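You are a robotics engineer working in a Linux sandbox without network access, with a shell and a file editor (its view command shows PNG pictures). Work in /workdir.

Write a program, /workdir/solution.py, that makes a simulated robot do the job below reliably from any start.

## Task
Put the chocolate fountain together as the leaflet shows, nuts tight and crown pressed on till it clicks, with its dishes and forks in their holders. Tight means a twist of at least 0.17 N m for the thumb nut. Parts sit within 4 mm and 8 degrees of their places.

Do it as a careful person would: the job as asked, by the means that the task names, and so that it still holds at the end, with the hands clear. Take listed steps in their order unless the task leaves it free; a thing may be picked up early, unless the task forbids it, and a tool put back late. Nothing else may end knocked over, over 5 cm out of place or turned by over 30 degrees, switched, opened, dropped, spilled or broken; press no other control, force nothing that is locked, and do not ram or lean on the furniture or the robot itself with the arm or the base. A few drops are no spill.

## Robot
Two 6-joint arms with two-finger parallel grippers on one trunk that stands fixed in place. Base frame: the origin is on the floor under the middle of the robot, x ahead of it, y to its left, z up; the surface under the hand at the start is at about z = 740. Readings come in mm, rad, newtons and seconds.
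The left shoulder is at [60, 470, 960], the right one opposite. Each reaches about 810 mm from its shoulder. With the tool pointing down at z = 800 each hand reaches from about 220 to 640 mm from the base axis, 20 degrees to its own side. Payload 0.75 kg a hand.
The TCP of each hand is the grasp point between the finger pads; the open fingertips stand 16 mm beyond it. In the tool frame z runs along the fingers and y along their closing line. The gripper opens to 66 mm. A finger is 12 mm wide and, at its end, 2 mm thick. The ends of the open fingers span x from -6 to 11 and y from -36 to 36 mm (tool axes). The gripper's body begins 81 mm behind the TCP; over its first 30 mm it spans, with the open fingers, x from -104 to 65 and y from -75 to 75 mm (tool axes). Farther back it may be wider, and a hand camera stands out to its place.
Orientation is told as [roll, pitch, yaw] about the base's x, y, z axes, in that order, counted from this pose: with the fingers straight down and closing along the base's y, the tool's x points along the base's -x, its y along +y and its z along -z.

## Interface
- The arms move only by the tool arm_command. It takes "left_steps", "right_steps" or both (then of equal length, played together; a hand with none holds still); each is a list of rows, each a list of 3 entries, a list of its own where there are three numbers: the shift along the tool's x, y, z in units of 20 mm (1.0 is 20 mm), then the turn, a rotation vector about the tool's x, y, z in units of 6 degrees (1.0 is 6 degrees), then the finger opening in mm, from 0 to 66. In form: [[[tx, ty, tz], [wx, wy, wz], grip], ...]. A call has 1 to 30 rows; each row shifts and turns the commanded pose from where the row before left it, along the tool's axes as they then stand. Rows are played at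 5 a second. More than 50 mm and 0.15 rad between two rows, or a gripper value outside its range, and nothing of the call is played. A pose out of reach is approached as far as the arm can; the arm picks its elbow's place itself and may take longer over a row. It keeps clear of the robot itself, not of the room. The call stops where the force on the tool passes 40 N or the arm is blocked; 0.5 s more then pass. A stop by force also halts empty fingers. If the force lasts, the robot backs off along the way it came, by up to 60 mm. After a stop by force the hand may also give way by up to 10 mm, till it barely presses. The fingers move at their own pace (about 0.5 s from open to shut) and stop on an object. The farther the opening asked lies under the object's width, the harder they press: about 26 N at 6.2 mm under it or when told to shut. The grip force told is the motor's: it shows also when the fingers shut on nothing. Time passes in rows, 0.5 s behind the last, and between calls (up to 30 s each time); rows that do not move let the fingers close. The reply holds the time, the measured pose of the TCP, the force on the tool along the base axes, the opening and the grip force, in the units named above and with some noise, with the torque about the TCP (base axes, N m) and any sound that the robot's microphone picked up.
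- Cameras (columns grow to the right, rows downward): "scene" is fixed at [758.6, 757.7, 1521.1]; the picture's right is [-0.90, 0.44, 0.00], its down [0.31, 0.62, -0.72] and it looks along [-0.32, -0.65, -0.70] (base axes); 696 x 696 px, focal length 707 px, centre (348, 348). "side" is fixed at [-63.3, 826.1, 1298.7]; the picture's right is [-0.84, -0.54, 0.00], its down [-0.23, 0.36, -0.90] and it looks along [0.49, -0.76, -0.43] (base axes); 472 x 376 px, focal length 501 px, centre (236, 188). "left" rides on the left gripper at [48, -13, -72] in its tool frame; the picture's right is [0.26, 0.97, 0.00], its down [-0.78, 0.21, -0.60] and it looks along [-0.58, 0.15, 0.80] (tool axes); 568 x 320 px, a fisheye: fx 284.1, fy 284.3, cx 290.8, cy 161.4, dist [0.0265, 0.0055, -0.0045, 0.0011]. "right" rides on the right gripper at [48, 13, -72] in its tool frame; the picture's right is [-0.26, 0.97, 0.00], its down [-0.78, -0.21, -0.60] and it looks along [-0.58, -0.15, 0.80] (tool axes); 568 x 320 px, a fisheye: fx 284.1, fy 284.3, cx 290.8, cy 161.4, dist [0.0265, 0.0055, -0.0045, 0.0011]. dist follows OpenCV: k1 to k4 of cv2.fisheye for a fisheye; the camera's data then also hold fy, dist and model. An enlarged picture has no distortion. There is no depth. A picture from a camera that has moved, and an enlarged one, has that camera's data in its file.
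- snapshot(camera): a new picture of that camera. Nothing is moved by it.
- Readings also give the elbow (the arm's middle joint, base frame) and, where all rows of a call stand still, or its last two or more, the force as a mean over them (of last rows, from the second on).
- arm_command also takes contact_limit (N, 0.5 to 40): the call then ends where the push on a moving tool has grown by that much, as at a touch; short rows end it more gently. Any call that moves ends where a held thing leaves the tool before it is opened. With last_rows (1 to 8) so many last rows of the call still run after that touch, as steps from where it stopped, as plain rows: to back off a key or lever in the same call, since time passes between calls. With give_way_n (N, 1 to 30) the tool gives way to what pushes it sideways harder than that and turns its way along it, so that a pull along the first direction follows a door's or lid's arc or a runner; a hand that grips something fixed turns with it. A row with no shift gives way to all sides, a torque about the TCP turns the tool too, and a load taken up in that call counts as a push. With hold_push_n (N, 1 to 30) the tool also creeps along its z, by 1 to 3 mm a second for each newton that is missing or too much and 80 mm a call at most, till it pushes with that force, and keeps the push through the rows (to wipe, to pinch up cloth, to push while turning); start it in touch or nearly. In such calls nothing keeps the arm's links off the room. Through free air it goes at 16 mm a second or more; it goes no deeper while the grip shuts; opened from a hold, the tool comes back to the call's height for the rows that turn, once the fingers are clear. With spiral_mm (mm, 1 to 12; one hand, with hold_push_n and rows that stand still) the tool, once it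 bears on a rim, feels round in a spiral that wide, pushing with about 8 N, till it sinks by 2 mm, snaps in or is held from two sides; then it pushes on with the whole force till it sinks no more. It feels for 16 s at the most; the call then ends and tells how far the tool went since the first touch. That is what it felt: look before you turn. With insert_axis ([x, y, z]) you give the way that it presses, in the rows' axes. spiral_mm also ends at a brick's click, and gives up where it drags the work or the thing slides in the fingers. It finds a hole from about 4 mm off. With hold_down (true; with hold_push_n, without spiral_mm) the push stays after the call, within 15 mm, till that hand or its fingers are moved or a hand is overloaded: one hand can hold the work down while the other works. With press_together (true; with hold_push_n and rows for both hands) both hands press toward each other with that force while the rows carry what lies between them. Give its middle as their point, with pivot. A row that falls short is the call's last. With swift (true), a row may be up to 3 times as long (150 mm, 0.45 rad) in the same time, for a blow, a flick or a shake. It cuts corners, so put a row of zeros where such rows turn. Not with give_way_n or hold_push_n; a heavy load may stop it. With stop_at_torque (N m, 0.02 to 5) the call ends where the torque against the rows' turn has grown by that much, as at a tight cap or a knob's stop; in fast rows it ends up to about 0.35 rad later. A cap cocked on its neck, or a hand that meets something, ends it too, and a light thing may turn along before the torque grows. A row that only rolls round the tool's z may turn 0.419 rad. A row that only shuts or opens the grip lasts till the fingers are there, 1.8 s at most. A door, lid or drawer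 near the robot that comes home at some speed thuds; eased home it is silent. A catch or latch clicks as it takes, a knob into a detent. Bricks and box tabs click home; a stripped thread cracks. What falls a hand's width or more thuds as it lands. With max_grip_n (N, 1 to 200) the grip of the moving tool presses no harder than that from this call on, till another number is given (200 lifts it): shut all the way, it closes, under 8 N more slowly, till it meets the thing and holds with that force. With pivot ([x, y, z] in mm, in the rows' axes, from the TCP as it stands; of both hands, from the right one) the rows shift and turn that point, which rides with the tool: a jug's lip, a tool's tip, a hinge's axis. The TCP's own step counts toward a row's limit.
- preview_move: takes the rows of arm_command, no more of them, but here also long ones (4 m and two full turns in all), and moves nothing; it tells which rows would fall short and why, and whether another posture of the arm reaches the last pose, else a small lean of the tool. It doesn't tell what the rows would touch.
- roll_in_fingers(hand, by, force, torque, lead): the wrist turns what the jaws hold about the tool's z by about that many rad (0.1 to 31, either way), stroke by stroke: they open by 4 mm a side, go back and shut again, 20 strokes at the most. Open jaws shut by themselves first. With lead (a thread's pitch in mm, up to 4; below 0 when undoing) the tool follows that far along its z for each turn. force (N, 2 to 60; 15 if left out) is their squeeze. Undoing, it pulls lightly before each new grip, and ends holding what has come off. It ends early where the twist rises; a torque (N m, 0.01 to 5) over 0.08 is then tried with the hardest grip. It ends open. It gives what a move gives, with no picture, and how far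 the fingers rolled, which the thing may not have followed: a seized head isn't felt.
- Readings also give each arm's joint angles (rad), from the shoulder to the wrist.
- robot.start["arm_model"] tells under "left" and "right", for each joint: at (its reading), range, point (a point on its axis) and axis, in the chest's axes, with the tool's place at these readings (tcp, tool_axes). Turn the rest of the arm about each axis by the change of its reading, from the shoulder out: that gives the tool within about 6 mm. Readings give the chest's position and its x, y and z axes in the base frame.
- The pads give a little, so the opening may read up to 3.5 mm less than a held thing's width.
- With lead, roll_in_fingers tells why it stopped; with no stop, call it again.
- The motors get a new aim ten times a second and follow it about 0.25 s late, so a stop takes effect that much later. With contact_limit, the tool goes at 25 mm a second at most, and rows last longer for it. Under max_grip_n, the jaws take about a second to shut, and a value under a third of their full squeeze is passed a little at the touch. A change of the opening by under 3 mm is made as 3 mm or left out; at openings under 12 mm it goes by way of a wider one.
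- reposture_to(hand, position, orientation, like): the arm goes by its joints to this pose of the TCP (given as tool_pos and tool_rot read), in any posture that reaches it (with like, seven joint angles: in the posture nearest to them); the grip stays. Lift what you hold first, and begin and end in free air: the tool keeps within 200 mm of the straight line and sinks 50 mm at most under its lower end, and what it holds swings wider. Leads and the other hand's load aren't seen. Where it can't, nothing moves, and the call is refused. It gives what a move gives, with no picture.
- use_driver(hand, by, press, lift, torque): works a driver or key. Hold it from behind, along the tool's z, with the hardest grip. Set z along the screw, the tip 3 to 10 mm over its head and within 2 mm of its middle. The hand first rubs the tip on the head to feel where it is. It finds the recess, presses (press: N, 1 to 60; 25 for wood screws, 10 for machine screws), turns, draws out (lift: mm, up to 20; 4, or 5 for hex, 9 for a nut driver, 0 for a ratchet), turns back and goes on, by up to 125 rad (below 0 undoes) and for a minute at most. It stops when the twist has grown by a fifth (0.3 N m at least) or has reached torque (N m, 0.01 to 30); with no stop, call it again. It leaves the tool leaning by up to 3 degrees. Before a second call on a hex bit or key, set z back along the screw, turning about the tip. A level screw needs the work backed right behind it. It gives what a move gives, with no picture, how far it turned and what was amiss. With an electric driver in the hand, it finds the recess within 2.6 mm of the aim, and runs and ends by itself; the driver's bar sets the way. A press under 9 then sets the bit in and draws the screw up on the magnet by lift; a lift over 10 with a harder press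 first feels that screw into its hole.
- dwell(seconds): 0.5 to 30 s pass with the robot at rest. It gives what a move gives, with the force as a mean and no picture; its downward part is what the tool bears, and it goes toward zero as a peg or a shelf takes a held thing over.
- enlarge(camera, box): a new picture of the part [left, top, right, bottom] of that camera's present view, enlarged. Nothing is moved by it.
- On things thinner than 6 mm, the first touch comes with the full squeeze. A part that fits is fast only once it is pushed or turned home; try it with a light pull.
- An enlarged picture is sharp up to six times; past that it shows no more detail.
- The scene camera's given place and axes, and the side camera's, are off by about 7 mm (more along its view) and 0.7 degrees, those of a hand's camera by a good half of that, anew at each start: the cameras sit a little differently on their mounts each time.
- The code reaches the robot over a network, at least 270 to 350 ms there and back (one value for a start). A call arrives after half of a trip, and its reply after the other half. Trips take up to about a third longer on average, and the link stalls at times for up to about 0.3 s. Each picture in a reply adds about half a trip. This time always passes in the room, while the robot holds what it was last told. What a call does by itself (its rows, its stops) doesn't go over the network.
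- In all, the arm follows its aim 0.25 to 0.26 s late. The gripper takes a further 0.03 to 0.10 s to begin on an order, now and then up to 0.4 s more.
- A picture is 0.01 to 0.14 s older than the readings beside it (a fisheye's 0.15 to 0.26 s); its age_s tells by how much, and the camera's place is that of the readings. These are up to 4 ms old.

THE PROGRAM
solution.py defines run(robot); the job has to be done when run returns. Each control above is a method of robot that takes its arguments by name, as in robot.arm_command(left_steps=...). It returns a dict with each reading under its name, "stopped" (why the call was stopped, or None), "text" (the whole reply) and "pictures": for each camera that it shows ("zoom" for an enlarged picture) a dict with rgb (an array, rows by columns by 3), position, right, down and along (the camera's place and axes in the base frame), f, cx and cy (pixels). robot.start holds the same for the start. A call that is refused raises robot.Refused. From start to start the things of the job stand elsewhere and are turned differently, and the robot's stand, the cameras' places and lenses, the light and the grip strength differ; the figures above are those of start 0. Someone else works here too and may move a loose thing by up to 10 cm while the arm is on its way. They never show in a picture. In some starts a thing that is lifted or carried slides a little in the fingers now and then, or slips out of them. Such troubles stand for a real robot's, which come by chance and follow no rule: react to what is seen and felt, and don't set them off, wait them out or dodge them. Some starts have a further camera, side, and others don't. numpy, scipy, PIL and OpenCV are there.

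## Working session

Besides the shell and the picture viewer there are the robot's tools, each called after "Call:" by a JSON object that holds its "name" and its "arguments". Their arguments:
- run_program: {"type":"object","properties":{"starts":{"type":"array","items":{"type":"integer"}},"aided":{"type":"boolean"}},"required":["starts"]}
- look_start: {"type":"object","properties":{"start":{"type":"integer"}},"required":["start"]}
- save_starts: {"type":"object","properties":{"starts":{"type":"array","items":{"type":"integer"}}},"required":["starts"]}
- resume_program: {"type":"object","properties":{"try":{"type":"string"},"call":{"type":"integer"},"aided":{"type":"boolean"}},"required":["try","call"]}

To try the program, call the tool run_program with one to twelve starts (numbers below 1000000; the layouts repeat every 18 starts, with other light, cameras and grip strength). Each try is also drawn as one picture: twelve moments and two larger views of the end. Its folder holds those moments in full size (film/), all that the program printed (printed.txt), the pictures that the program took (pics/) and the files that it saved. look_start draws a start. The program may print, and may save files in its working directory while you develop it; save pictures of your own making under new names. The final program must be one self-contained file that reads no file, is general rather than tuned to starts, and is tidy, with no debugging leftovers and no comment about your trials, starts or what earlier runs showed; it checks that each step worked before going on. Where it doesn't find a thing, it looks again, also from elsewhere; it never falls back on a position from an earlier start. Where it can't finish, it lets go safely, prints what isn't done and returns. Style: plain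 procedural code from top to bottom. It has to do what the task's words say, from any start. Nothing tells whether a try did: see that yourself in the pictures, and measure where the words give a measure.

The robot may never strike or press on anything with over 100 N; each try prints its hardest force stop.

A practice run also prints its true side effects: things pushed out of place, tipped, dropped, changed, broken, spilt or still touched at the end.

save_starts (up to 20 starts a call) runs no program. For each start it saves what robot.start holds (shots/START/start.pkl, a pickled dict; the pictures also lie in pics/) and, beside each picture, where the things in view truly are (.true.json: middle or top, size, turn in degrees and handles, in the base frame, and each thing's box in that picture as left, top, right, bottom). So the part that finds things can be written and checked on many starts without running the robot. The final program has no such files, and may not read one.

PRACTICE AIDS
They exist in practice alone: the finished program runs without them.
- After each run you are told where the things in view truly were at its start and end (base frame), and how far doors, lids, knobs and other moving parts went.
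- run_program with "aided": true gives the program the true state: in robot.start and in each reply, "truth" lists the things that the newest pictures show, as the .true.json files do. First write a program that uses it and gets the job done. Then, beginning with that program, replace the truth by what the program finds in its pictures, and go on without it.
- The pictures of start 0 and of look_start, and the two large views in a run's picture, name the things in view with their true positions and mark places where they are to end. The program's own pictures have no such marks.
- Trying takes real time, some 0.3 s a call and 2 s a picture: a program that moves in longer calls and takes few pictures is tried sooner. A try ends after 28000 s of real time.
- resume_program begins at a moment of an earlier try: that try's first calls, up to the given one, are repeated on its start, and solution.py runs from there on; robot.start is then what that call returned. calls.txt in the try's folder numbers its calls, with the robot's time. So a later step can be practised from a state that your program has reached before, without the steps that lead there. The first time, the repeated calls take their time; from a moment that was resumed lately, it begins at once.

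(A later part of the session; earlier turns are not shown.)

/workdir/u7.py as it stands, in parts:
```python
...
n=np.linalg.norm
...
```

```bash
cd /workdir && cat > u8.py <<'E'
from u7 import *
import collections
G=collections.defaultdict(list)
for r in R: G[r['run'],tuple(np.round(r['socket'][:2]/20))].append(r)
rows=[]
for k,Q in G.items():
    T=[r for r in Q if r['S']!='end'];E=[r for r in Q if r['S']=='end']
    if T and len(E)==2 and T[-1]['true'] and E[1]['true']:
        r=T[-1];rows.append((r['true'][1],n(r['lean']),'%s S%d %.1f/%d m%.1f -> %3.0fs %.1f/%d m%.1f'%(k[0],r['S'],n(r['lean']),r['true'][1],n(r['true'][0]),E[1]['t']-r['t'],n(E[1]['lean']),E[1]['true'][1],n(E[1]['true'][0]))))
rows=[x[2] for x in sorted(rows)]
for i in range(0,len(rows),3): print(' | '.join(rows[i:i+3]))
print('S5');out=[]
for r in R:
    if r['S']==5 and r['true']:
        a=r['ahead'][:2];M=np.array([a,[-a[1],a[0]]]);b=r['before']
        out.append((r['true'][1],'%s%s t%d m%.1f pre %s lean %s'%(r['run'],r['hand'][0],r['true'][1],n(r['true'][0]),np.append(M@(b[:2,3]-r['socket'][:2]),b[2,3]-12),M@r['lean'])))
out=[o[1] for o in sorted(out) if o[0]>0]
for i in range(0,len(out),2): print(' | '.join(out[i:i+2]))
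E
python3 u8.py; grep -h -B3 -A1 "missed the fork" runs/049_start*/log.txt | cut -c1-130 | grep -v " at ("
```

```text
605 S0 0.1/0 m1.0 -> 762s 0.1/0 m1.0 | 605 S0 0.1/0 m0.0 -> 452s 0.1/0 m0.0 | 200 S5 0.1/0 m1.4 -> 399s 0.5/0 m1.4
602 S0 0.2/0 m1.0 -> 388s 0.2/0 m1.0 | 203 S4 0.2/0 m1.0 -> 413s 0.2/0 m1.4 | 207 S5 0.3/0 m1.0 -> 301s 0.2/0 m1.0
203 S0 0.3/0 m1.0 -> 146s 0.1/0 m1.0 | 206 S0 0.3/0 m1.4 -> 416s 0.0/0 m1.4 | 600 S5 0.4/0 m0.0 -> 1333s 0.1/0 m0.0
203 S5 0.6/0 m1.0 -> 654s 0.2/0 m0.0 | 602 S4 0.7/0 m1.0 -> 1090s 0.1/0 m1.0 | 200 S5 0.6/1 m1.0 -> 1217s 0.5/0 m0.0
206 S1 1.5/1 m2.2 -> 145s 1.3/1 m2.2 | 605 S0 1.5/1 m0.0 -> 139s 0.9/1 m0.0 | 207 S1 0.8/2 m2.2 -> 843s 1.9/2 m2.2
206 S2 1.2/2 m3.6 -> 667s 2.5/3 m3.6 | 203 S3 1.3/2 m2.0 -> 908s 4.9/5 m5.0 | 605 S2 1.3/2 m2.8 -> 1240s 3.0/4 m5.0
200 S2 1.4/2 m2.0 -> 621s 2.2/2 m3.0 | 600 S1 1.5/2 m2.2 -> 456s 1.5/2 m2.2 | 207 S3 1.6/2 m2.2 -> 546s 1.7/2 m2.2
201 S1 1.6/2 m2.0 -> 401s 1.5/2 m3.0 | 604 S3 1.8/2 m2.2 -> 723s 2.6/2 m2.8 | 602 S3 1.9/2 m2.2 -> 828s 2.7/3 m3.2
602 S0 1.9/2 m3.2 -> 140s 2.0/2 m3.2 | 201 S3 1.9/2 m2.8 -> 144s 1.8/2 m2.8 | 206 S3 2.0/2 m2.8 -> 1029s 3.9/4 m5.0
604 S3 2.1/2 m3.2 -> 1044s 4.5/4 m5.4 | 604 S1 2.1/2 m3.0 -> 399s 2.5/3 m3.2 | 600 S3 2.2/2 m3.2 -> 758s 3.9/4 m4.5
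604 S2 0.6/3 m4.1 -> 144s 2.4/3 m4.1 | 201 S0 3.4/3 m4.1 -> 727s 5.2/5 m5.4 | 200 S2 1.9/4 m4.1 -> 142s 3.2/4 m4.1
201 S2 3.8/4 m4.1 -> 1089s 5.0/5 m6.3 | 600 S3 4.9/5 m5.0 -> 142s 4.9/5 m5.0
S5
200r t1 m1.0 pre [-0.1  0.   0.1] lean [-0.6  0.2] | 200r t1 m1.0 pre [-0.1  0.   0.8] lean [ 0.1 -0.2]
201l t1 m2.0 pre [-0.   0.4  0.7] lean [ 1.4 -0.3] | 201r t1 m1.4 pre [ 0.5 -0.1  0.3] lean [ 0.2 -0.4]
203r t1 m1.4 pre [-0.5  0.1  0.4] lean [ 1. -0.] | 600r t1 m0.0 pre [ 0.2 -0.   0.1] lean [ 0.6 -0.4]
610l t1 m0.0 pre [-0.  -0.5  0.8] lean [-1.7 -0.3] | 203l t2 m2.8 pre [-0.1 -0.4  1.4] lean [ 1.2 -0.8]
203l t2 m3.0 pre [0.3 0.3 1.2] lean [-2.7 -0.6] | 206l t2 m3.0 pre [-0.  -0.3  0.3] lean [-2.1 -0.9]
206r t2 m2.2 pre [-0.6 -0.   0.8] lean [-1.5 -0.1] | 207r t2 m2.0 pre [-0.3 -1.2  0.8] lean [2.3 0.8]
600l t2 m2.8 pre [ 0.1 -0.5  1. ] lean [-0.4 -1.9] | 600l t2 m3.2 pre [-0.2 -0.3  0.6] lean [2.2 0. ]
602l t2 m2.2 pre [-0.5  0.1  0.7] lean [-2.9 -0.1] | 602l t2 m3.2 pre [ 1.3 -1.1  2.1] lean [2.  1.3]
602r t2 m2.8 pre [ 0.  -0.2  0.7] lean [-0.3 -2. ] | 201l t3 m4.1 pre [-0.   0.2  0.8] lean [-0.3  3.1]
206l t3 m3.2 pre [-0.1  0.2  0.2] lean [-2.7 -0.7] | 600l t3 m3.2 pre [-0.2  0.4  0.4] lean [-2.8  0.2]
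602l t3 m3.0 pre [0.3 0.2 0.4] lean [-2.5  0.5] | 604l t3 m3.2 pre [0.5 0.  0.5] lean [-2.5 -0.1]
605l t3 m4.1 pre [0.4 0.3 0.8] lean [-3.5 -1.8] | 610l t3 m3.2 pre [0.8 0.4 1.3] lean [-1.4 -1.8]
207l t4 m5.1 pre [0.4 0.1 1.1] lean [-3.6 -1.7] | 605r t4 m4.1 pre [ 0.3 -0.3  1.9] lean [-3.   2.2]
[750] close fork left o212 0.80 n73 [ -63.91 -124.1    18.33] lean [-1.77 -3.08] yaw 40.43
[752] close fork left o213 0.70 n66 [ -64.75 -123.94   19.01] lean [-1.79 -3.05] yaw 40.44
[758] miss [-0.25 -0.43  1.52] width 0.0
[759] TROUBLE the left hand has missed the fork
--
[912] close fork left o190 0.78 n107 [-64.29 122.57  11.56] lean [0.57 2.7 ] yaw -101.77
[915] close fork left o191 0.76 n110 [-64.53 121.93  11.44] lean [0.59 2.61] yaw -101.79
[921] miss [-0.28  0.68  0.95] width 0.0
[922] TROUBLE the left hand has missed the fork
--
[1100] close fork left o201 0.80 n112 [-65.54 123.26  11.47] lean [1.76 3.97] yaw -43.74
[1104] close fork left o202 0.82 n114 [-65.41 122.59  11.66] lean [1.69 3.95] yaw -43.77
[1110] miss [-0.33  0.08  0.02] width 0.0
[1111] TROUBLE the left hand has missed the fork
```

```bash
cd /workdir && cat > u9.py <<'E'
from u7 import *
Q=[r for r in R if r['S']!='end' and r['true']]
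for thr in (1.0,1.2,1.4,1.8):
    A=[r for r in Q if r['seen'] and n(r['lean'])<thr and r['S'] in (0,4,5)]
    print(thr,len(A),np.bincount([int(r['true'][1]) for r in A]),'of',np.bincount([int(r['true'][1]) for r in Q if r['S'] in (0,4,5)]))
for r in Q:
    if (n(r['lean'])<1.4 and r['true'][1]>=3) or not r['seen'] or (n(r['lean'])>1.4 and r['true'][1]==0): print(r['run'],r['S'],r['socket'][:2].round(),r['seen'],r['lean'],r['true'],None if r['cov'] is None else np.degrees(np.sqrt(np.diag(r['cov'])[3:5])).round(2))
E
python3 u9.py; grep -B4 -A1 "did not get to its goal" runs/049_start600/log.txt | cut -c1-250 | head -12
```

```text
1.0 40 [34  6] of [42 13 26 39 19  2]
1.2 42 [35  7] of [42 13 26 39 19  2]
1.4 45 [37  8] of [42 13 26 39 19  2]
1.8 56 [39 12  5] of [42 13 26 39 19  2]
206 2 [ -64. -124.] False [ 1.  -0.7] (array([ 1., -5.]), 4, -48.0) None
206 4 [ -64. -124.] False [-0.5  0.1] (array([-2.,  3.]), 4, -47.0) None
206 3 [ -64. -124.] False [0.5 1.2] (array([1., 3.]), 2, -46.0) None
206 2 [ -64. -124.] False [ 1.1 -0.4] (array([ 3., -2.]), 2, -46.0) None
600 4 [ -64. -124.] False [-0.7  0.6] (array([ 1., -3.]), 2, -53.0) None
600 4 [ -64. -124.] True [-0.1  1.9] (array([1., 0.]), 0, -53.0) [0.7 0.3]
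604 5 [ 64. 124.] True [-0.9  1.3] (array([-1.,  0.]), 0, -113.0) [0.7 0.4]
604 2 [ 64. 124.] True [-0.1  0.6] (array([ 1., -4.]), 3, -113.0) [0.7 0.3]
605 3 [ -64. -124.] False [-0.4 -1.1] (array([-2., -2.]), 2, -54.0) None
605 1 [ -64. -124.] False [-1.2  0.6] (array([-3.,  1.]), 2, -54.0) None
605 2 [ -64. -124.] False [ 1.3 -0.7] (array([ 4., -2.]), 4, -55.0) None
605 5 [ -64. -124.] False [0.  0.2] (array([-1., -1.]), 0, -55.0) None
605 4 [ -64. -124.] False [-0.  -0.1] (array([ 3., -3.]), 3, -55.0) None
605 0 [ -64. -124.] True [ 3.1 -1.4] (array([ 0., -1.]), 0, -54.0) [0.5 0.6]
610 5 [-64. 124.] True [0.6 1.5] (array([1., 0.]), 0, -139.0) [0.6 0.2]
610 2 [-64. 124.] True [-0.9 -0.2] (array([-2., -4.]), 4, 124.0) [0.7 0.2]
[693] measure fork left o137 0.25 n68 [ -65.91 -124.25   20.93] lean [-0.38  0.47] yaw 37.06
[693] MEASURED fork [-0.51  0.05  8.01] [-0.39  0.48] [3, -1]
[706] lean fork scene o138 0.52 n197 [ -63.47 -125.3    19.39] lean [ 1.62 -2.39] yaw 37.55
[706] lean fork left o139 0.52 n197 [ -63.47 -125.3    19.39] lean [ 1.62 -2.39] yaw 37.55
[711] TROUBLE the left arm did not get to its goal
[711]   at ('left', array([-1.21,  0.68,  1.37,  1.39,  0.67, -1.66]), array([-121.58, -104.28,  172.9 ]), array([ 0.3, -2.5, -2.2]), 31.6) ('right', array([-0.05, -0.45,  1.85,  0.  ,  1.49, -0.01]), array([-185.86, -509.74,  363.54]), array([ 0.1, 
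--
[1036] BASE ['0.80', '0.80'] 382 [ 0.04 -0.06  0.  ] lean [ 0. -0.] yaw 0.00
[1036] lean fork scene o205 0.92 n134 [144.75 118.81   0.04] lean [1.32 3.85] yaw 0.15
[1036] lean fork scene o206 0.91 n134 [144.8  118.72   0.02] lean [1.31 3.88] yaw 0.33
[1036] PLAN fork left direct False [144.8  118.72   0.02] [-64. 124.  12.]
[1052] TROUBLE the left arm did not get to its goal
```

```bash
cd /workdir && cat src/85_seating.py && cat ed.py && cat dev/forks.py
```

```text
# ---------------------------------------------------------------- seating a held thing

def difference(pose, start, about):
    """The shift of a point and the turn about it that take one pose to another."""
    move = pose @ inverse(start)
    return np.append(carry(move, about) - about, turn_of(move[:3, :3]))


def measure(thing, goal, hands=()):
    """Refine a thing's pose against the fountain's fixed parts, in all views that show it; tells whether they bear it out."""
    views = views_of(np.vstack([extent(thing, 25), extent(thing, 25, goal)]), hands)
    about, shape = thing["pose"][:3, 3], SHAPES[thing["name"]]
    spread = np.repeat([2, (0.5 if thing["name"] in SLENDER else 2) * RAD], 3)
    weight, pull, votes = np.diag(1 / spread ** 2), np.zeros(6), []
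    for view in views:
        doubt = 2.5 if view["name"] in HANDS else 0.5
        wobble = [doubt] * 3 + [doubt / 300] * 3
        reaches = np.geomspace(max(doubt, 1.2), max(0.4, 1.5 / px_per_mm(view, about)), 4)
        scene = fit(fixed_parts(thing), np.eye(4), [view], wobble, about, reaches, loose_screens())
        if scene["found"] < 0.25 and scene["count"] > 100 and view["name"] not in HANDS:
            raise Trouble("the fountain is not where it was")
        if scene["found"] < 0.4:
            say("  scene fails", view["name"], scene["found"], scene["count"])
            scene.update(pose=np.eye(4), cov=np.diag(wobble) ** 2)
        note_scene(view, scene, thing)
        view["pose"] = inverse(scene["pose"]) @ view["pose"]
        view["screens"] = [(s, inverse(scene["pose"]) @ pose) for s, pose in view["screens"]]
        own = fit([(shape, np.eye(4))], thing["pose"], [view], 1.5 * spread, about, np.append(3, reaches), thing_screens(thing))
        note("measure", thing, view, own)
        if own["found"] > 0.45 and own["count"] > 15:
            trust = np.linalg.inv(own["cov"] + scene["cov"])
            weight, pull = weight + trust, pull + trust @ difference(own["pose"], thing["pose"], about)
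            votes.append(1 if view["name"] in HANDS else 3)
        elif own["found"] < 0.25 and own["count"] > 30 and thing["name"] == "fork":
            votes.append(-1)
    thing["pose"] = nudged(thing["pose"], np.linalg.solve(weight, pull), about)
    say("MEASURED", thing["name"], (thing["pose"] - goal)[:3, 3], thing["pose"][:2, 2] / RAD, votes)
    return sum(votes) > 0


def measure_held(hand, goal):
    thing = arms[hand]["holds"]
    if thing["name"] == "fork":
        find_swing(hand)
    seen = measure(thing, goal, [hand])
    if seen:
        thing["in hand"] = inverse(tool_pose(hand)) @ thing["pose"]
    return seen or find_in_hand(hand) and measure(thing, goal, [hand])


def tool_for(hand, pose, height=0.0):
    """The tool's pose that puts the held thing some height above a pose."""
    return shifted(pose, EZ * height) @ inverse(arms[hand]["holds"]["in hand"])


def hover(hand, goal, height, slack, tries):
    settle(hand, tool_for(hand, goal, height), slack, arms[hand]["holds"]["in hand"][:3, 3], tries)


def carry_over(hand, goal, descent):
    """Carry the held thing to above a goal; gives the goal, turned about the vertical to suit the arm."""
    thing = arms[hand]["holds"]
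    yaws = KINDS[thing["name"]]["yaws"]
    for _ in range(3):
        sat = thing["in hand"]
        costs = costs_round(hand, thing, goal, inverse(sat), descent, release_opening(thing)) + 0.15 * (yaws > 0)
        if thing["name"] in TWOFOLD:
            costs[np.abs(np.sin(yaws)) > 0.01] = np.inf
        if np.isinf(costs.min()):
            raise Trouble("the %s sits badly in the %s hand" % (thing["name"], hand))
        goal = turned(goal, EZ * yaws[costs.argmin()], carry(goal, SHAPES[thing["name"]]["middle"]))
        travel(hand, angles_for(hand, tool_for(hand, goal, descent)))
        find_in_hand(hand)
        if norm(difference(thing["in hand"], sat, PAD) * np.repeat([1, 60], 3)) < 4:
            break
    return goal


def feel_in(hand, goal, rim, play):
    """Try lightly where a held thing slips over an edge that lies rim above its goal, the likeliest place first."""
    thing = arms[hand]["holds"]
    size = max(play, 0.75)
    places = move_grid((EX, 4, 0.2), (EY, 4, 0.2)) * size
    covers = np.exp(-1.1 * (norm(places[:, None] - places, axis=2) / size) ** 2)
    belief = 1 / (1 + (norm(places, axis=1) / size) ** 2) ** 2.5
    for _ in range({"fork": 2, "auger": 3}.get(thing["name"], 5)):
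        aim = shifted(goal, places[(covers @ belief).argmax()])
        hover(hand, aim, rim + 2 + size, np.clip(play, 0.6, 1.3), 3)
        before = thing["pose"].copy()  # dev
        glide(hand, tool_for(hand, aim, rim - 7), 3, free=False)
        off = (thing["pose"] - goal)[:3, 3]
        say("peck aim", (aim - goal)[:2, 3], "hover", (before - goal)[:3, 3], "got", off, force(hand))
        if off[2] < rim - 3:
            return True
        belief *= 1 - 0.8 * np.exp(-(norm((places - off)[:, :2], axis=1) / play) ** 4)
    return False


def is_seated(thing, goal):
    off, (aside, up, lean) = (thing["pose"] - goal)[:3, 3], {"auger": (5, 3, 7.5), "fork": (7, 3.5, 7.5)}.get(thing["name"], (2.8, 2, 3.5))
    return norm(off[:2]) < aside and abs(off[2]) < up and lean_of(thing["pose"]) < lean * RAD


def seat(hand, goal, descent, rim, play):
    """Bring the held thing from above over an edge that fits it with some play, and down to its goal."""
    thing = arms[hand]["holds"]
    for _ in range(4):
        if thing["name"] == "fork":
            show_fork(hand)
        goal = carry_over(hand, goal, descent)
        measure_held(hand, goal)
        glide(hand, tool_for(hand, goal, rim + 5), 8)
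        hover(hand, goal, rim + 5, 1.5, 1)
        measure_held(hand, goal)
        if feel_in(hand, goal, rim, play):
            for _ in range(2):
                glide(hand, tool_for(hand, goal, -3), 4, free=False)
                if measure_held(hand, goal) and is_seated(thing, goal):
                    return goal
        glide(hand, tool_for(hand, goal, descent), 5, free=False)
        find_in_hand(hand)
    raise Trouble("the %s does not go home" % thing["name"])


def stand_fork(hand, fork, goal):
    """Let a fork go just off the floor of its socket, so that it stays upright; if it falls across the socket, take it again."""
    for again in range(4):
        if again:
            take(hand, fork, inverse(fork["in hand"]))
        goal = upright(goal[:3, 3], yaw_of(fork["pose"]))
        glide(hand, tool_for(hand, goal, 3), 4, free=False)
        measure_held(hand, goal)
        hover(hand, goal, 0.7, 0.6, 4)
        let_go(hand)
        if not find_lean(fork, [hand]) or lean_of(fork["pose"]) < 2.8 * RAD:
            return


def set_down(hand, spot):
    """Park the held thing on the mat or, if it is slender, in a hole."""
    thing = arms[hand]["holds"]
    if thing["name"] in SLENDER:
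        seat(hand, spot, RISE + 5, 40, 2.5)
    else:
        spot = carry_over(hand, spot, 35)
        glide(hand, tool_for(hand, spot, 5), 6)
        hover(hand, spot, 5, 1.5, 1)
        glide(hand, tool_for(hand, spot, -1), 3, free=False)
        thing["pose"] = upright(carry(thing["pose"], SHAPES[thing["name"]]["middle"]) * [1, 1, 0], yaw_of(thing["pose"]))
        thing["in hand"] = inverse(tool_pose(hand)) @ thing["pose"]
    let_go(hand)
def sub(f,a,b):
    import glob
    f=glob.glob('src/%s*'%f)[0] if '/' not in f else f
    s=open(f).read(); assert s.count(a)==1,(f,a,s.count(a))
    open(f,'w').write(s.replace(a,b))
def func(f,name,new):
    import glob,re
    f=glob.glob('src/%s*'%f)[0] if '/' not in f else f
    s=open(f).read(); a=s.index('def %s('%name); m=re.search(r'\n\n\n(?=\S)',s[a:]); b=a+m.start()+1 if m else len(s)
    open(f,'w').write(s[:a]+new.strip('\n')+'\n'+s[b:] if new.strip() else s[:a]+s[b+2:])
brief()
RNG = np.random.default_rng(int(re.findall(r'\d+', os.getcwd())[-1]))
def true_fork(goal):
    B = DEV['base']; look('scene', around(goal[:3, 3] + 80 * EZ, 120))
    for x in DEV['truth']:
        if x['name'] == 'fountain base': B = np.array(x['centre'][:2])
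    F = [(np.array(x['centre'][:2]) - B - goal[:2, 3], x['tilt'], x['yaw']) for x in DEV['truth'] if 'fork' in x['name']]
    return min(F, key=lambda f: norm(f[0]), default=None)
def stand_fork(hand, fork, goal):
    order = list(RNG.permutation(6)) + list(RNG.permutation(4))[:3]
    socket = goal[:3, 3].copy()
    for again, S in enumerate(order):
        if again:
            take(hand, fork, inverse(fork["in hand"]))
        goal = upright(socket, yaw_of(fork["pose"]))
        glide(hand, tool_for(hand, goal, 3), 4, free=False)
        measure_held(hand, goal)
        T = tool_pose(hand); ahead = unit(T[:3, 2] * [1, 1, 0]); d = {1: -ahead, 2: ahead, 3: np.cross(EZ, ahead) * RNG.choice([-1, 1])}.get(S, 0 * EZ)
        aim = shifted(turned(goal, np.cross(EZ, d) * 1.3 * RAD), 0.8 * d)
        hover(hand, aim, {0: 0.7, 4: -0.7, 5: 0.7}.get(S, 1.2), 0.6, 4)
        before = fork['pose'].copy(); f0 = force(hand)
        if S == 5:
            read(link['robot'].arm_command(**{hand + '_steps': [[[0, 0, 0], [0, 0, 0], 0]] * 3}, max_grip_n=2))
            read(link['robot'].arm_command(**{hand + '_steps': [[[0, 0, 0], [0, 0, 0], 15]]}, max_grip_n=2))
            read(link['robot'].arm_command(**{hand + '_steps': [[[0, 0, 0], [0, 0, 0], 15]]}, max_grip_n=200))
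        let_go(hand)
        seen = find_lean(fork, [hand])
        rec = dict(S=int(S), again=again, hand=hand, socket=socket, ahead=ahead, d=d, before=before, after=fork['pose'].copy(), seen=seen, true=true_fork(goal), t=now(), f=f0, tool=T, cov=fork['lean doubt'])
        with open('recs.pkl', 'ab') as f: pickle.dump([rec], f)
        if again >= 5 and seen and lean_of(fork['pose']) < 2.1 * RAD: return
def main(robot):
    DEV['troubles'] = 8
    DEV['base'] = [np.array(x['centre'][:2]) for x in robot.start['truth'] if x['name'] == 'fountain base'][0]
    get_bearings(robot)
    survey('bowl', np.eye(4))
    for name, z in (('bowl', 70), ('tower', 73), ('large tier', 117), ('medium tier', 153), ('small tier', 189), ('crown', 233)):
        things.append({'name': name, 'pose': frame((0, 0, z)), 'done': True})
    for p in RINGS: things.append({'name': 'dish', 'pose': frame((*p, 12)), 'done': True})
    del STEPS[:-4]
    assemble()
    clear_hands()
    for wait in (0, 4):
        for _ in range(wait): read(robot.dwell(seconds=30))
        for step in STEPS:
            if step['thing']:
                fork = step['thing']; seen = find_lean(fork)
                with open('recs.pkl', 'ab') as f: pickle.dump([dict(S='end', socket=goal_of(step)[:3, 3], after=fork['pose'].copy(), seen=seen, true=true_fork(goal_of(step)), t=now(), cov=fork['lean doubt'])], f)
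```

```bash
cd /workdir && cat src/50_moves.py src/80_handling.py src/90_job.py
```

```text
# ---------------------------------------------------------------- moving

class Trouble(Exception):
    """A step did not work out."""


def attempt(action, *arguments):
    """Carry out an action; tells whether it came through, and if not, says why."""
    try:
        action(*arguments)
    except Exception as trouble:
        print("Trouble:", trouble)  # final
        say("FAILED", action.__name__, trouble)
        return False
    return True


link = {"heard": ""}
PARKINGS = {"left": np.array([(0.25, -0.45, 1.85, 0, 1.5, 0), (0.25, -0.8, 2.4, 0, 1.3, 0), (1.2, -0.8, 2.4, 0, 1.3, 0)]),
            "right": np.array([(-0.05, -0.45, 1.85, 0, 1.5, 0)])}


def read(reply):
    for hand, arm in arms.items():
        roll, pitch, yaw = reply[hand + "_tool_rot"]
        arm["q"] = motor_angles(hand, frame(reply[hand + "_tool_pos"], turn(EZ * yaw) @ turn(EY * pitch) @ turn(EX * roll) @ DOWN))
        arm["width"] = reply[hand + "_width"]
        if arm["holds"] is not None:
            arm["holds"]["pose"] = tool_pose(hand) @ arm["holds"]["in hand"]
    link["reply"] = reply
    link["heard"] += str(reply.get("heard", ""))
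    return reply


def reposture(hand, q):
    """Go by the joints to an aim that is then known exactly."""
    M = links(hand, q)[2]
    angles = Rotation.from_matrix(M[:3, :3] @ DOWN).as_euler("xyz")
    read(link["robot"].reposture_to(hand=hand, position=M[:3, 3].tolist(), orientation=angles.tolist()))
    arms[hand]["aim"] = q


def forget(thing):
    """Strike a thing off, to be looked for anew, first where it was last."""
    things[:] = [t for t in things if t is not thing]
    last_seen[thing["name"]] = carry(thing["pose"], SHAPES[thing["name"]]["middle"])


def lose(hand):
    forget(arms[hand]["holds"])
    arms[hand]["holds"] = None


def send(hand, aims, grip=None):
    """Play a row for each aim, given as motor angles; rows that are too long are split."""
    arm = arms[hand]
    grip = float(arm["grip"] if grip is None else np.clip(grip, 0, 66))
    rows, here = [], links(hand, arm["aim"])[2]
    for q in aims:
        goal, start = links(hand, q)[2], here
        step = inverse(start) @ goal
        count = int(max(norm(step[:3, 3]) / 49, norm(turn_of(step[:3, :3])) / 0.147)) + 1
        for k in range(count):
            there = blend(start, goal, (k + 1) / count)
            step, here = inverse(here) @ there, there
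            rows.append([(step[:3, 3] / 20).tolist(), (turn_of(step[:3, :3]) / (6 * RAD)).tolist(), grip])
    arm["aim"], arm["grip"] = np.array(aims[-1]), grip
    for k in range(0, len(rows), 30):
        reply = read(link["robot"].arm_command(**{hand + "_steps": rows[k:k + 30]}))
        if reply["stopped"] or "out of reach" in reply["text"]:
            arm["aim"] = arm["q"] + lag(hand, arm["q"], 0)
            if "left the tool" in reply["text"] and arm["holds"] is not None:
                lose(hand)
            raise Trouble("the %s arm was %s" % (hand, reply["stopped"] or "out of reach"))


def lag(hand, q, way):
    """How far the aim must lead each joint against sag and friction when it turns one way (1), the other (-1) or rests."""
    arm = arms[hand]
    load = np.ones(6)
    load[1] = 0.1 + 0.9 * gravity_torques(hand, q)[1] / 8
    return (arm["sag"] + way * arm["rub"]) * load


def follow(hand, path, grip=None, free=True, rest=True):
    """Make the joints pass through a path and rest at its end. A free move also teaches their sag and friction."""
    arm = arms[hand]
    ways = np.clip(np.diff(np.vstack([arm["q"], path]), axis=0) / [0.0006, 0.0012, 0.0015, 0.002, 0.002, 0.002], -1, 1)
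    aims = [q + lag(hand, q, way) for q, way in zip(path, ways)]
    fingers_first = grip is not None and abs(grip - arm["grip"]) > 3
    send(hand, [arm["aim"]] * bool(fingers_first) + aims + [aims[-1], path[-1] + lag(hand, path[-1], 0)] * rest, grip)
    miss = np.clip(path[-1] - arm["q"], -0.012, 0.012)
    if free:
        moving = np.abs(ways[-1]) > 0.99
        arm["sag"] += miss * np.where(moving, 0.4, [0.4, 0, 0.3, 0.4, 0.4, 0.4])
        arm["rub"][1:3] = np.maximum(arm["rub"] + 0.4 * miss * ways[-1] * moving, 0.003)[1:3]


def miss_of(hand, M, point):
    """How far a point that rides on the tool is from where it would be with the tool at M, and by what angle."""
    here = tool_pose(hand)
    return carry(here, point) - carry(M, point), norm(turn_of(here[:3, :3] @ M[:3, :3].T))


def settle(hand, M, slack=0.7, point=TIP, tries=5):
    """Correct the arm's trailing until the tool is at a pose."""
    q = angles_for(hand, M)
    for _ in range(tries):
        off, angle = miss_of(hand, M, point)
        if norm(off * [1, 1, 0.6]) < slack and angle < slack * 0.6 * RAD:
            break
        follow(hand, [q])


def straight(hand, M, step=12.0, start=None):
    """The joint angles along a straight line of the tool, slowing at its end."""
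    start = tool_pose(hand) if start is None else start
    count = int(max(norm(M[:3, 3] - start[:3, 3]), 200 * norm(turn_of(M[:3, :3] @ start[:3, :3].T))) / step) + 1
    return [angles_for(hand, blend(start, M, t)) for t in list((np.arange(count) + 0.7) / count) + [1]]


def glide(hand, M, step=12.0, grip=None, free=True):
    follow(hand, straight(hand, M, step), grip, free)


def riding_points(hand, opening=None):
    arm = arms[hand]
    points = hand_points(hand, arm["width"] if opening is None else opening)
    return points if arm["holds"] is None else np.vstack([points, carry(arm["holds"]["in hand"], thing_points(arm["holds"]))])


def travel(hand, q, grip=None):
    """Go to some joint angles on a free route, with a held thing kept level and the other arm out of the way."""
    arm = arms[hand]
    if q is not arm["parked"]:
        park(OTHER[hand])
    points, blocks = riding_points(hand, max(arm["width"], grip or 0)), obstacles(hand)
    load = None if arm["holds"] is None else carry(arm["holds"]["in hand"], SHAPES[arm["holds"]["name"]]["middle"])
    for margin in (28, 12, 4) if clearance(hand, q, points, blocks) > 0 else ():
        path = route(hand, arm["q"], q, points, blocks, load, margin)
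        if path is not None:
            break
    else:
        raise Trouble("there is no free way for the %s arm" % hand)
    path = np.vstack([arm["q"], path])
    eased = [0.7 * path[0] + 0.3 * path[1]] + list(path[1:-1]) + [0.3 * path[-2] + 0.7 * path[-1], 0.07 * path[-2] + 0.93 * path[-1], q]
    follow(hand, eased, grip)
    if norm(miss_of(hand, true_pose(hand, q), TIP)[0]) > 20:
        raise Trouble("the %s arm did not get to its goal" % hand)


def park(hand):
    arm = arms[hand]
    if norm(arm["q"] - arm["parked"]) > 0.2:
        travel(hand, arm["parked"])
        reposture(hand, arm["aim"])


def park_both():
    for hand in HANDS:
        park(hand)


def grip_at(hand, opening):
    """Move only the fingers; gives the width at which they come to rest."""
    send(hand, [arms[hand]["aim"]], opening)
    return arms[hand]["width"]


# ---------------------------------------------------------------- taking hold

def accept(thing, best):
    """Take a fit as a thing's pose; a thing that was not found is forgotten."""
    if best is None or best["found"] < 0.5 or best["count"] < 15:
        forget(thing)
        raise Trouble("the %s is not where it was" % thing["name"])
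    thing["pose"] = best["pose"]


def lean_fit(views, thing, start, share=1.0):
    """The best fit of a slender thing that leans in its hole, within a share of its play from a pose."""
    leans = [(as_turn(e), share * SLENDER[thing["name"]]) for e in (EX, EY)]
    return seek(views, thing, start, leans, [1.5, 1.5, 0.7, 2 * RAD, 2 * RAD, 8 * RAD], 1.0, carry(start, EZ * 18), 6)


def find_lean(thing, hands=()):
    """Find how a slender thing leans in its hole; tells whether it was seen."""
    start = upright(carry(thing["pose"], EZ * 18) - EZ * 18, yaw_of(thing["pose"]))
    views = views_of(extent(thing, 25, start), hands)
    if thing["name"] == "auger":
        start = best_yaw(views[0], thing, start)
    best = lean_fit(views, thing, start)
    for v in views: note("lean", thing, v, best)  # dev
    seen = best["found"] > 0.5 and best["count"] > 15
    thing["lean doubt"] = best["cov"] if seen else None
    if seen:
        thing["pose"] = best["pose"]
    return seen


def look_from_above(thing):
    """Find with the nearer hand's camera how a bowl or a tower is turned, or how a nut lies."""
    name, middle = thing["name"], carry(thing["pose"], SHAPES[thing["name"]]["middle"])
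    view = look(hand_over(middle, 170 if name == "nut" else 290), extent(thing, 20))
    if name == "nut":
        fits = [nut_fit(view, thing, patch) for patch in grey_patches(view, thing)]
        best = min(fits, key=lambda f: norm(carry(f["pose"], SHAPES[name]["middle"]) - middle), default=None)
    else:
        best = seek([view], thing, thing["pose"], across(12), standing_spread(name), shape=dict(SHAPES[name], lines=[]))
        best = seek([view], thing, best_yaw(view, thing, best["pose"]), across(2), standing_spread(name), tries=1)
    if best: note("above", thing, view, best)  # dev
    accept(thing, best)


def slender_fit(view, thing, doubt):
    """Fit a slender thing to a hand's view, which tells little of its depth, keeping to the lean seen before if that fits."""
    pose, known, fits = thing["pose"], thing.get("lean doubt"), []
    moves = [(as_shift(unit(np.cross(EZ, pose[:3, 3] - view["pose"][:3, 3]))), 0.6 * doubt), (as_shift(EZ), 0.6 * doubt)]
    if known is not None:
        spread = known + np.diag([2.5, 2.5, 2, 0.3 * RAD, 0.3 * RAD, 1e-4]) ** 2
        for shape in (SHAPES[thing["name"]], dict(SHAPES[thing["name"]], lines=[])):
            fits.append(seek([view], thing, pose, moves, spread, 1.0, carry(pose, EZ * 18), shape=shape))
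            if fits[-1]["found"] > 0.65:
                return fits[-1]
    thing["lean doubt"] = None
    fits += [lean_fit([view], thing, start, doubt / 12) for start in [pose] + [f["pose"] for f in fits[-1:]]]
    return max(fits, key=lambda f: f["found"])


def look_closely(hand, thing, doubt):
    """Find a thing anew with the camera of a hand that is about to take it."""
    view, name = look(hand, extent(thing, doubt)), thing["name"]
    if is_tipped(thing):
        best = seek([view], thing, thing["pose"], across(doubt), [3, 3, 1.5] + [(4 if name == "nut" else 1.5) * RAD] * 3)
    elif name in SLENDER:
        best = slender_fit(view, thing, doubt)
    else:
        best = seek([view], thing, thing["pose"], across(doubt) + [(as_turn(EZ), 6 * RAD)] * (name in TWOFOLD), standing_spread(name))
    note("close", thing, view, best)
    accept(thing, best)


def grip_spread(tool, slide, pivot):
    """How a held thing may sit between the pads: it slides and pivots in their plane, and hardly moves otherwise."""
    axes = np.kron(np.eye(2), tool[:3, :3])
    return axes @ np.diag(np.array([slide, 0.6, slide, 2 * RAD, pivot, 2 * RAD]) ** 2) @ axes.T


def is_holding(hand):
    return arms[hand]["width"] > max(KINDS[arms[hand]["holds"]["name"]]["width"] - 8, 0.6)


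def find_in_hand(hand):
    """Find how the held thing sits between the fingers now; tells whether it was seen. Of a fork's swing its hand sees too little."""
    thing, tool = arms[hand]["holds"], tool_pose(hand)
    view, name = look(hand, extent(thing, 20)), thing["name"]
    best, near = {"pose": thing["pose"], "found": -1}, (4, 0 if name == "fork" else 10, 6)
    for stage, (slide, pivot, droop) in enumerate((near, (12, 24, 16), near)):
        axes = [(as_shift(tool[:3, 0]), slide), (as_shift(tool[:3, 2]), slide), (as_turn(tool[:3, 1]), pivot * RAD)]
        if name == "bowl":
            axes[:1] = [(as_turn(tool[:3, 0]), droop * RAD), (as_turn(tool[:3, 2]), 6 * RAD)]
        start, spread = best["pose"] if stage == 2 else thing["pose"], grip_spread(tool, 2, 4 * RAD if pivot else 0.4 * RAD)
        tried = seek([view], thing, start, axes, spread, 2 + slide // 12, carry(tool, PAD), 3 + slide // 4)
        note("held", thing, view, tried)
        if tried["found"] > best["found"] + 0.05:
            best = tried
        if best["found"] > 0.65:
            break
    if not is_holding(hand):
        lose(hand)
        raise Trouble("the %s has slipped out of the %s hand" % (name, hand))
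    if best["found"] > 0.4:
        thing["pose"], thing["in hand"] = best["pose"], inverse(tool) @ best["pose"]
    return best["found"] > 0.4


def side_on(camera, tool):
    """How squarely a camera looks at the plane in which a held thing can swing, from 0 to 1."""
    return abs(unit((tool[:2, 3] - camera["pose"][:2, 3])) @ tool[:2, 1])


def find_swing(hand):
    """Find from the fixed cameras how a held fork has swung between the pads; tells whether they show it."""
    fork, tool = arms[hand]["holds"], tool_pose(hand)
    views = [view for view in views_of(extent(fork, 35)) if side_on(view, tool) > 0.45]
    axes = np.kron(np.eye(2), tool[:3, :3])
    spread = axes @ np.diag(np.array([1.2, 1.2, 1.2, 0.3 * RAD, 2 * RAD, 0.3 * RAD]) ** 2) @ axes.T
    for far, off in ((9, 0), (24, 4)) if views else ():
        moves = [(as_turn(tool[:3, 1]), far * RAD), (as_shift(tool[:3, 1]), 2 + off / 2), (as_shift(np.cross(tool[:3, 1], EZ)), off)]
        best = seek(views, fork, fork["pose"], moves, spread, 1.0, carry(tool, PAD), 5)
        for v in views: note("swing", fork, v, best)  # dev
        if best["found"] > 0.6:
            if tool[:3, 1] @ best["cov"][3:, 3:] @ tool[:3, 1] < (0.9 * RAD) ** 2:
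                fork["pose"], fork["in hand"] = best["pose"], inverse(tool) @ best["pose"]
                return True
            break
    return False


def show_fork(hand):
    """Hold a fork where a fixed camera shows its swing."""
    fork, fixed = arms[hand]["holds"], [camera for camera in cameras.values() if camera.get("known")]
    for x, y in ((-130, 230), (-170, 90), (-60, 330)):
        if find_swing(hand):
            return
        spot, grasp = frame((x, y * SIDE[hand], 110)), inverse(fork["in hand"])
        tools = [turned(spot, EZ * yaw) @ grasp for yaw in KINDS["fork"]["yaws"]]
        costs = costs_round(hand, fork, spot, grasp, 0, arms[hand]["width"]) - [8 * max(side_on(c, M) for c in fixed) for M in tools]
        if costs.min() < CRAMPED / 2:
            travel(hand, angles_for(hand, tools[costs.argmin()]))


def lift(hand):
    """Raise the held thing; one that leans in a hole is stood upright first, since it would jam."""
    thing, start = arms[hand]["holds"], tool_pose(hand)
    M = start
    if thing["name"] in SLENDER and not is_tipped(thing):
        M = shifted(turned(M, swing(thing["pose"][:3, 2], EZ), carry(thing["pose"], EZ * 18)), EZ)
        glide(hand, M, 4, free=False)
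    glide(hand, shifted(M, EZ * RISE), 6, free=False)
    if tool_pose(hand)[2, 3] < start[2, 3] + RISE / 2 or not find_in_hand(hand) and thing["name"] == "bowl":
        glide(hand, start, 6, free=False)
        let_go(hand)
        raise Trouble("the %s does not come up with the hand" % thing["name"])


def take(hand, thing, grasp):
    """Close in on a thing while looking at it, and grip it."""
    spec = KINDS[thing["name"]]
    travel(hand, angles_for(hand, backed(thing["pose"] @ grasp, STAND_OFF)), spec["opening"])
    look_closely(hand, thing, 12)
    glide(hand, backed(thing["pose"] @ grasp, 24))
    look_closely(hand, thing, 4)
    M = thing["pose"] @ grasp
    glide(hand, backed(M, 8), 6)
    settle(hand, backed(M, 8), 1.2, tries=2)
    glide(hand, M, 4, free=False)
    settle(hand, M, 2, tries=1)
    settle(hand, M, 4, tries=2)
    if norm(miss_of(hand, M, TIP)[0]) > 9:
        raise Trouble("the %s hand does not get to the %s" % (hand, thing["name"]))
    width = grip_at(hand, 0)
    say('miss', miss_of(hand, M, TIP)[0], 'width', width)
    if abs(width - spec["width"] + 1) > 4.5:
        grip_at(hand, spec["opening"])
        raise Trouble("the %s hand has missed the %s" % (hand, thing["name"]))
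    thing["in hand"] = inverse(tool_pose(hand)) @ thing["pose"]
    arms[hand]["holds"] = thing


def let_go(hand):
    """Open the fingers and draw the hand back along them."""
    thing = arms[hand]["holds"]
    arms[hand]["holds"] = None
    grip_at(hand, release_opening(thing))
    glide(hand, backed(tool_pose(hand), STAND_OFF), 8)


# ---------------------------------------------------------------- the job

def step(name, on, at, descent, rim, play):
    """A part's place on what carries it; it comes down from descent above, past an edge at rim with some play."""
    return {"name": name, "on": on, "at": at, "descent": descent, "rim": rim, "play": play, "thing": None, "hand": "left", "finished": False}


STEPS = [step("bowl", "base", (0, 0, MOTOR_TOP), 35, 22, 0.55), step("tower", "base", (0, 0, MOTOR_TOP + 3), 35, 19, 0.55),
         *[step("nut", "base", (*p, NUT_START), 25, 8, 0.4) for p in STUDS], step("auger", "tower", (0, 0, 2.7), 182, 167, 1.5),
         step("large tier", "tower", (0, 0, 44.2), 158, 36, 1), step("medium tier", "tower", (0, 0, 80.2), 122, 36, 1),
         step("small tier", "tower", (0, 0, 116.2), 86, 33, 1), step("crown", "tower", (0, 0, 160.2), 42, 10, 0.6),
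         *[step("dish", "base", (*p, TRAY_TOP), 30, 8, 1.2) for p in RINGS],
         *[step("fork", "base", (*SOCKETS[k], TRAY_TOP), 55, 40, 2.5) for k in (2, 3, 1, 0)]]


def goal_of(step):
    return frame(carry(named(step["on"])[0]["pose"], step["at"]))


def plan_for(thing, goal, descent):
    """The grasp, place and hand of a thing's next move and whether it leads straight to the goal, or None; spare grasps come last."""
    for spare, planner in itertools.product((False, True), (plan_direct, plan_relay)):
        thing["spare grasps"] = spare
        plan = planner(thing, goal, descent)
        if plan[0] < CRAMPED:
            return (*plan[1:], planner is plan_direct)
    return None


def choose(step):
    """The thing for a step's place: one that is there or has fallen, else the rightmost fork within reach or the one on that side."""
    goal = goal_of(step)
    survey(step["name"], goal)
    free = [t for t in named(step["name"]) if not t.get("done")]
    if not free:
        raise Trouble("the %s is not to be found" % step["name"])
    free = [t for t in free if norm((t["pose"] - goal)[:2, 3]) < 15] or [t for t in free if has_fallen(t)] or free
    if step["name"] != "fork":
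        return max(free, key=lambda t: t["pose"][1, 3] * np.sign(step["at"][1]))
    free.sort(key=lambda t: (t["pose"][0, 3] > 100, t["pose"][1, 3]))
    for fork in free[:-1]:
        inspect(fork)
        if plan_for(fork, goal, step["descent"]):
            return fork
    return free[-1]


def inspect(thing):
    """Find out what matters for the grasp: how a thing leans in its hole, how it is turned, or how a nut lies."""
    name = thing["name"]
    if name in SLENDER and not has_fallen(thing):
        park_both()
        find_lean(thing)
    elif name in TWOFOLD and not is_tipped(thing) or name == "nut" and carry(thing["pose"], SHAPES[name]["middle"])[2] < 16:
        look_from_above(thing)


def bring(thing, step):
    """Fetch a part, by way of a parking spot if no hand can do it at once, and seat it."""
    goal = goal_of(step)
    for _ in range(4):
        inspect(thing)
        plan = plan_for(thing, goal, step["descent"])
        if plan is None:
            break
        grasp, spot, hand, direct = plan
        say("PLAN", step["name"], hand, "direct" if direct else "relay", thing["spare grasps"], thing["pose"][:3, 3], spot[:3, 3])
        take(hand, thing, grasp)
        lift(hand)
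        if direct:
            step["hand"], link["heard"] = hand, ""
            goal = seat(hand, goal, step["descent"], step["rim"], step["play"])
            if thing["name"] == "fork":
                stand_fork(hand, thing, goal)
            else:
                let_go(hand)
            if not measure(thing, goal, [hand]):
                forget(thing)
                raise Trouble("the %s is not seen in its place" % thing["name"])
            if not is_seated(thing, goal):
                raise Trouble("the %s has not stayed in its place" % thing["name"])
            return
        set_down(hand, spot)
    raise Trouble("no hand can bring the %s to its place" % step["name"])


def work_on(step):
    follow_base()
    if step["thing"] is None:
        thing = choose(step)
        if step["name"] == "fork" or not is_seated(thing, goal_of(step)):
            bring(thing, step)
        thing.update(done=True, landmark=thing["name"] in TWOFOLD)
        step["thing"] = thing
        checkpoint("%02dp" % [s is step for s in STEPS].index(True))
    if step["name"] == "nut":
        if not step["thing"].get("tight"):
            tighten(step["thing"], step["at"][:2])
        follow_base()
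        for name in TWOFOLD:
            measure(named(name)[0], named(name)[0]["pose"])
    if step["name"] == "crown" and not has_clicked():
        press_home(step["hand"], step["thing"])
    park_both()
    step["finished"] = True
    checkpoint("%02d" % [s is step for s in STEPS].index(True))


def put_aside(hand):
    """Set the held thing down on the easiest free spot."""
    thing = arms[hand]["holds"]
    spots = free_spots(thing)
    costs = [costs_round(hand, thing, spot, inverse(thing["in hand"]), RISE, release_opening(thing)).min() for spot in spots]
    if min(costs, default=np.inf) == np.inf:
        raise Trouble("there is no place to put the %s down" % thing["name"])
    set_down(hand, spots[int(np.argmin(costs))])


def put_down_here(hand):
    """Lower the held thing as far as there is room, and let it go."""
    thing, M, points, blocks = arms[hand]["holds"], tool_pose(hand), riding_points(hand), obstacles(hand)
    while clearance(hand, angles_for(hand, M), points, blocks) > 2 and within_range(angles_for(hand, M)) > -0.05:
        M = shifted(M, -2 * EZ)
    glide(hand, M, 6, free=False)
    forget(thing)
    let_go(hand)


def free_hand(hand, put_down):
    """After a mishap: put down what a hand still holds, draw it back and park it."""
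    arm = arms[hand]
    if arm["holds"] is not None and not is_holding(hand):
        lose(hand)
    if arm["holds"] is not None:
        put_down(hand)
    if clearance(hand, arm["q"], riding_points(hand), obstacles(hand)) < 15:
        grip_at(hand, max(arm["width"] + 7, 33))
        glide(hand, backed(tool_pose(hand), 50), 8)
    park(hand)


def clear_hands():
    for hand in arms:
        for put_down in (put_aside, put_aside, put_down_here, let_go):
            if attempt(free_hand, hand, put_down):
                break


def assemble():
    for step in STEPS:
        for _ in range(8):
            if not step["finished"] and not attempt(work_on, step):
                clear_hands()
        if not step["finished"]:
            return


def run(robot):
    if attempt(get_bearings, robot):
        checkpoint("cal")
        assemble()
    clear_hands()
    undone = [step["name"] for step in STEPS if not step["finished"]]
    print("Not done: " + ", ".join(undone) if undone else "The fountain is complete.")
```

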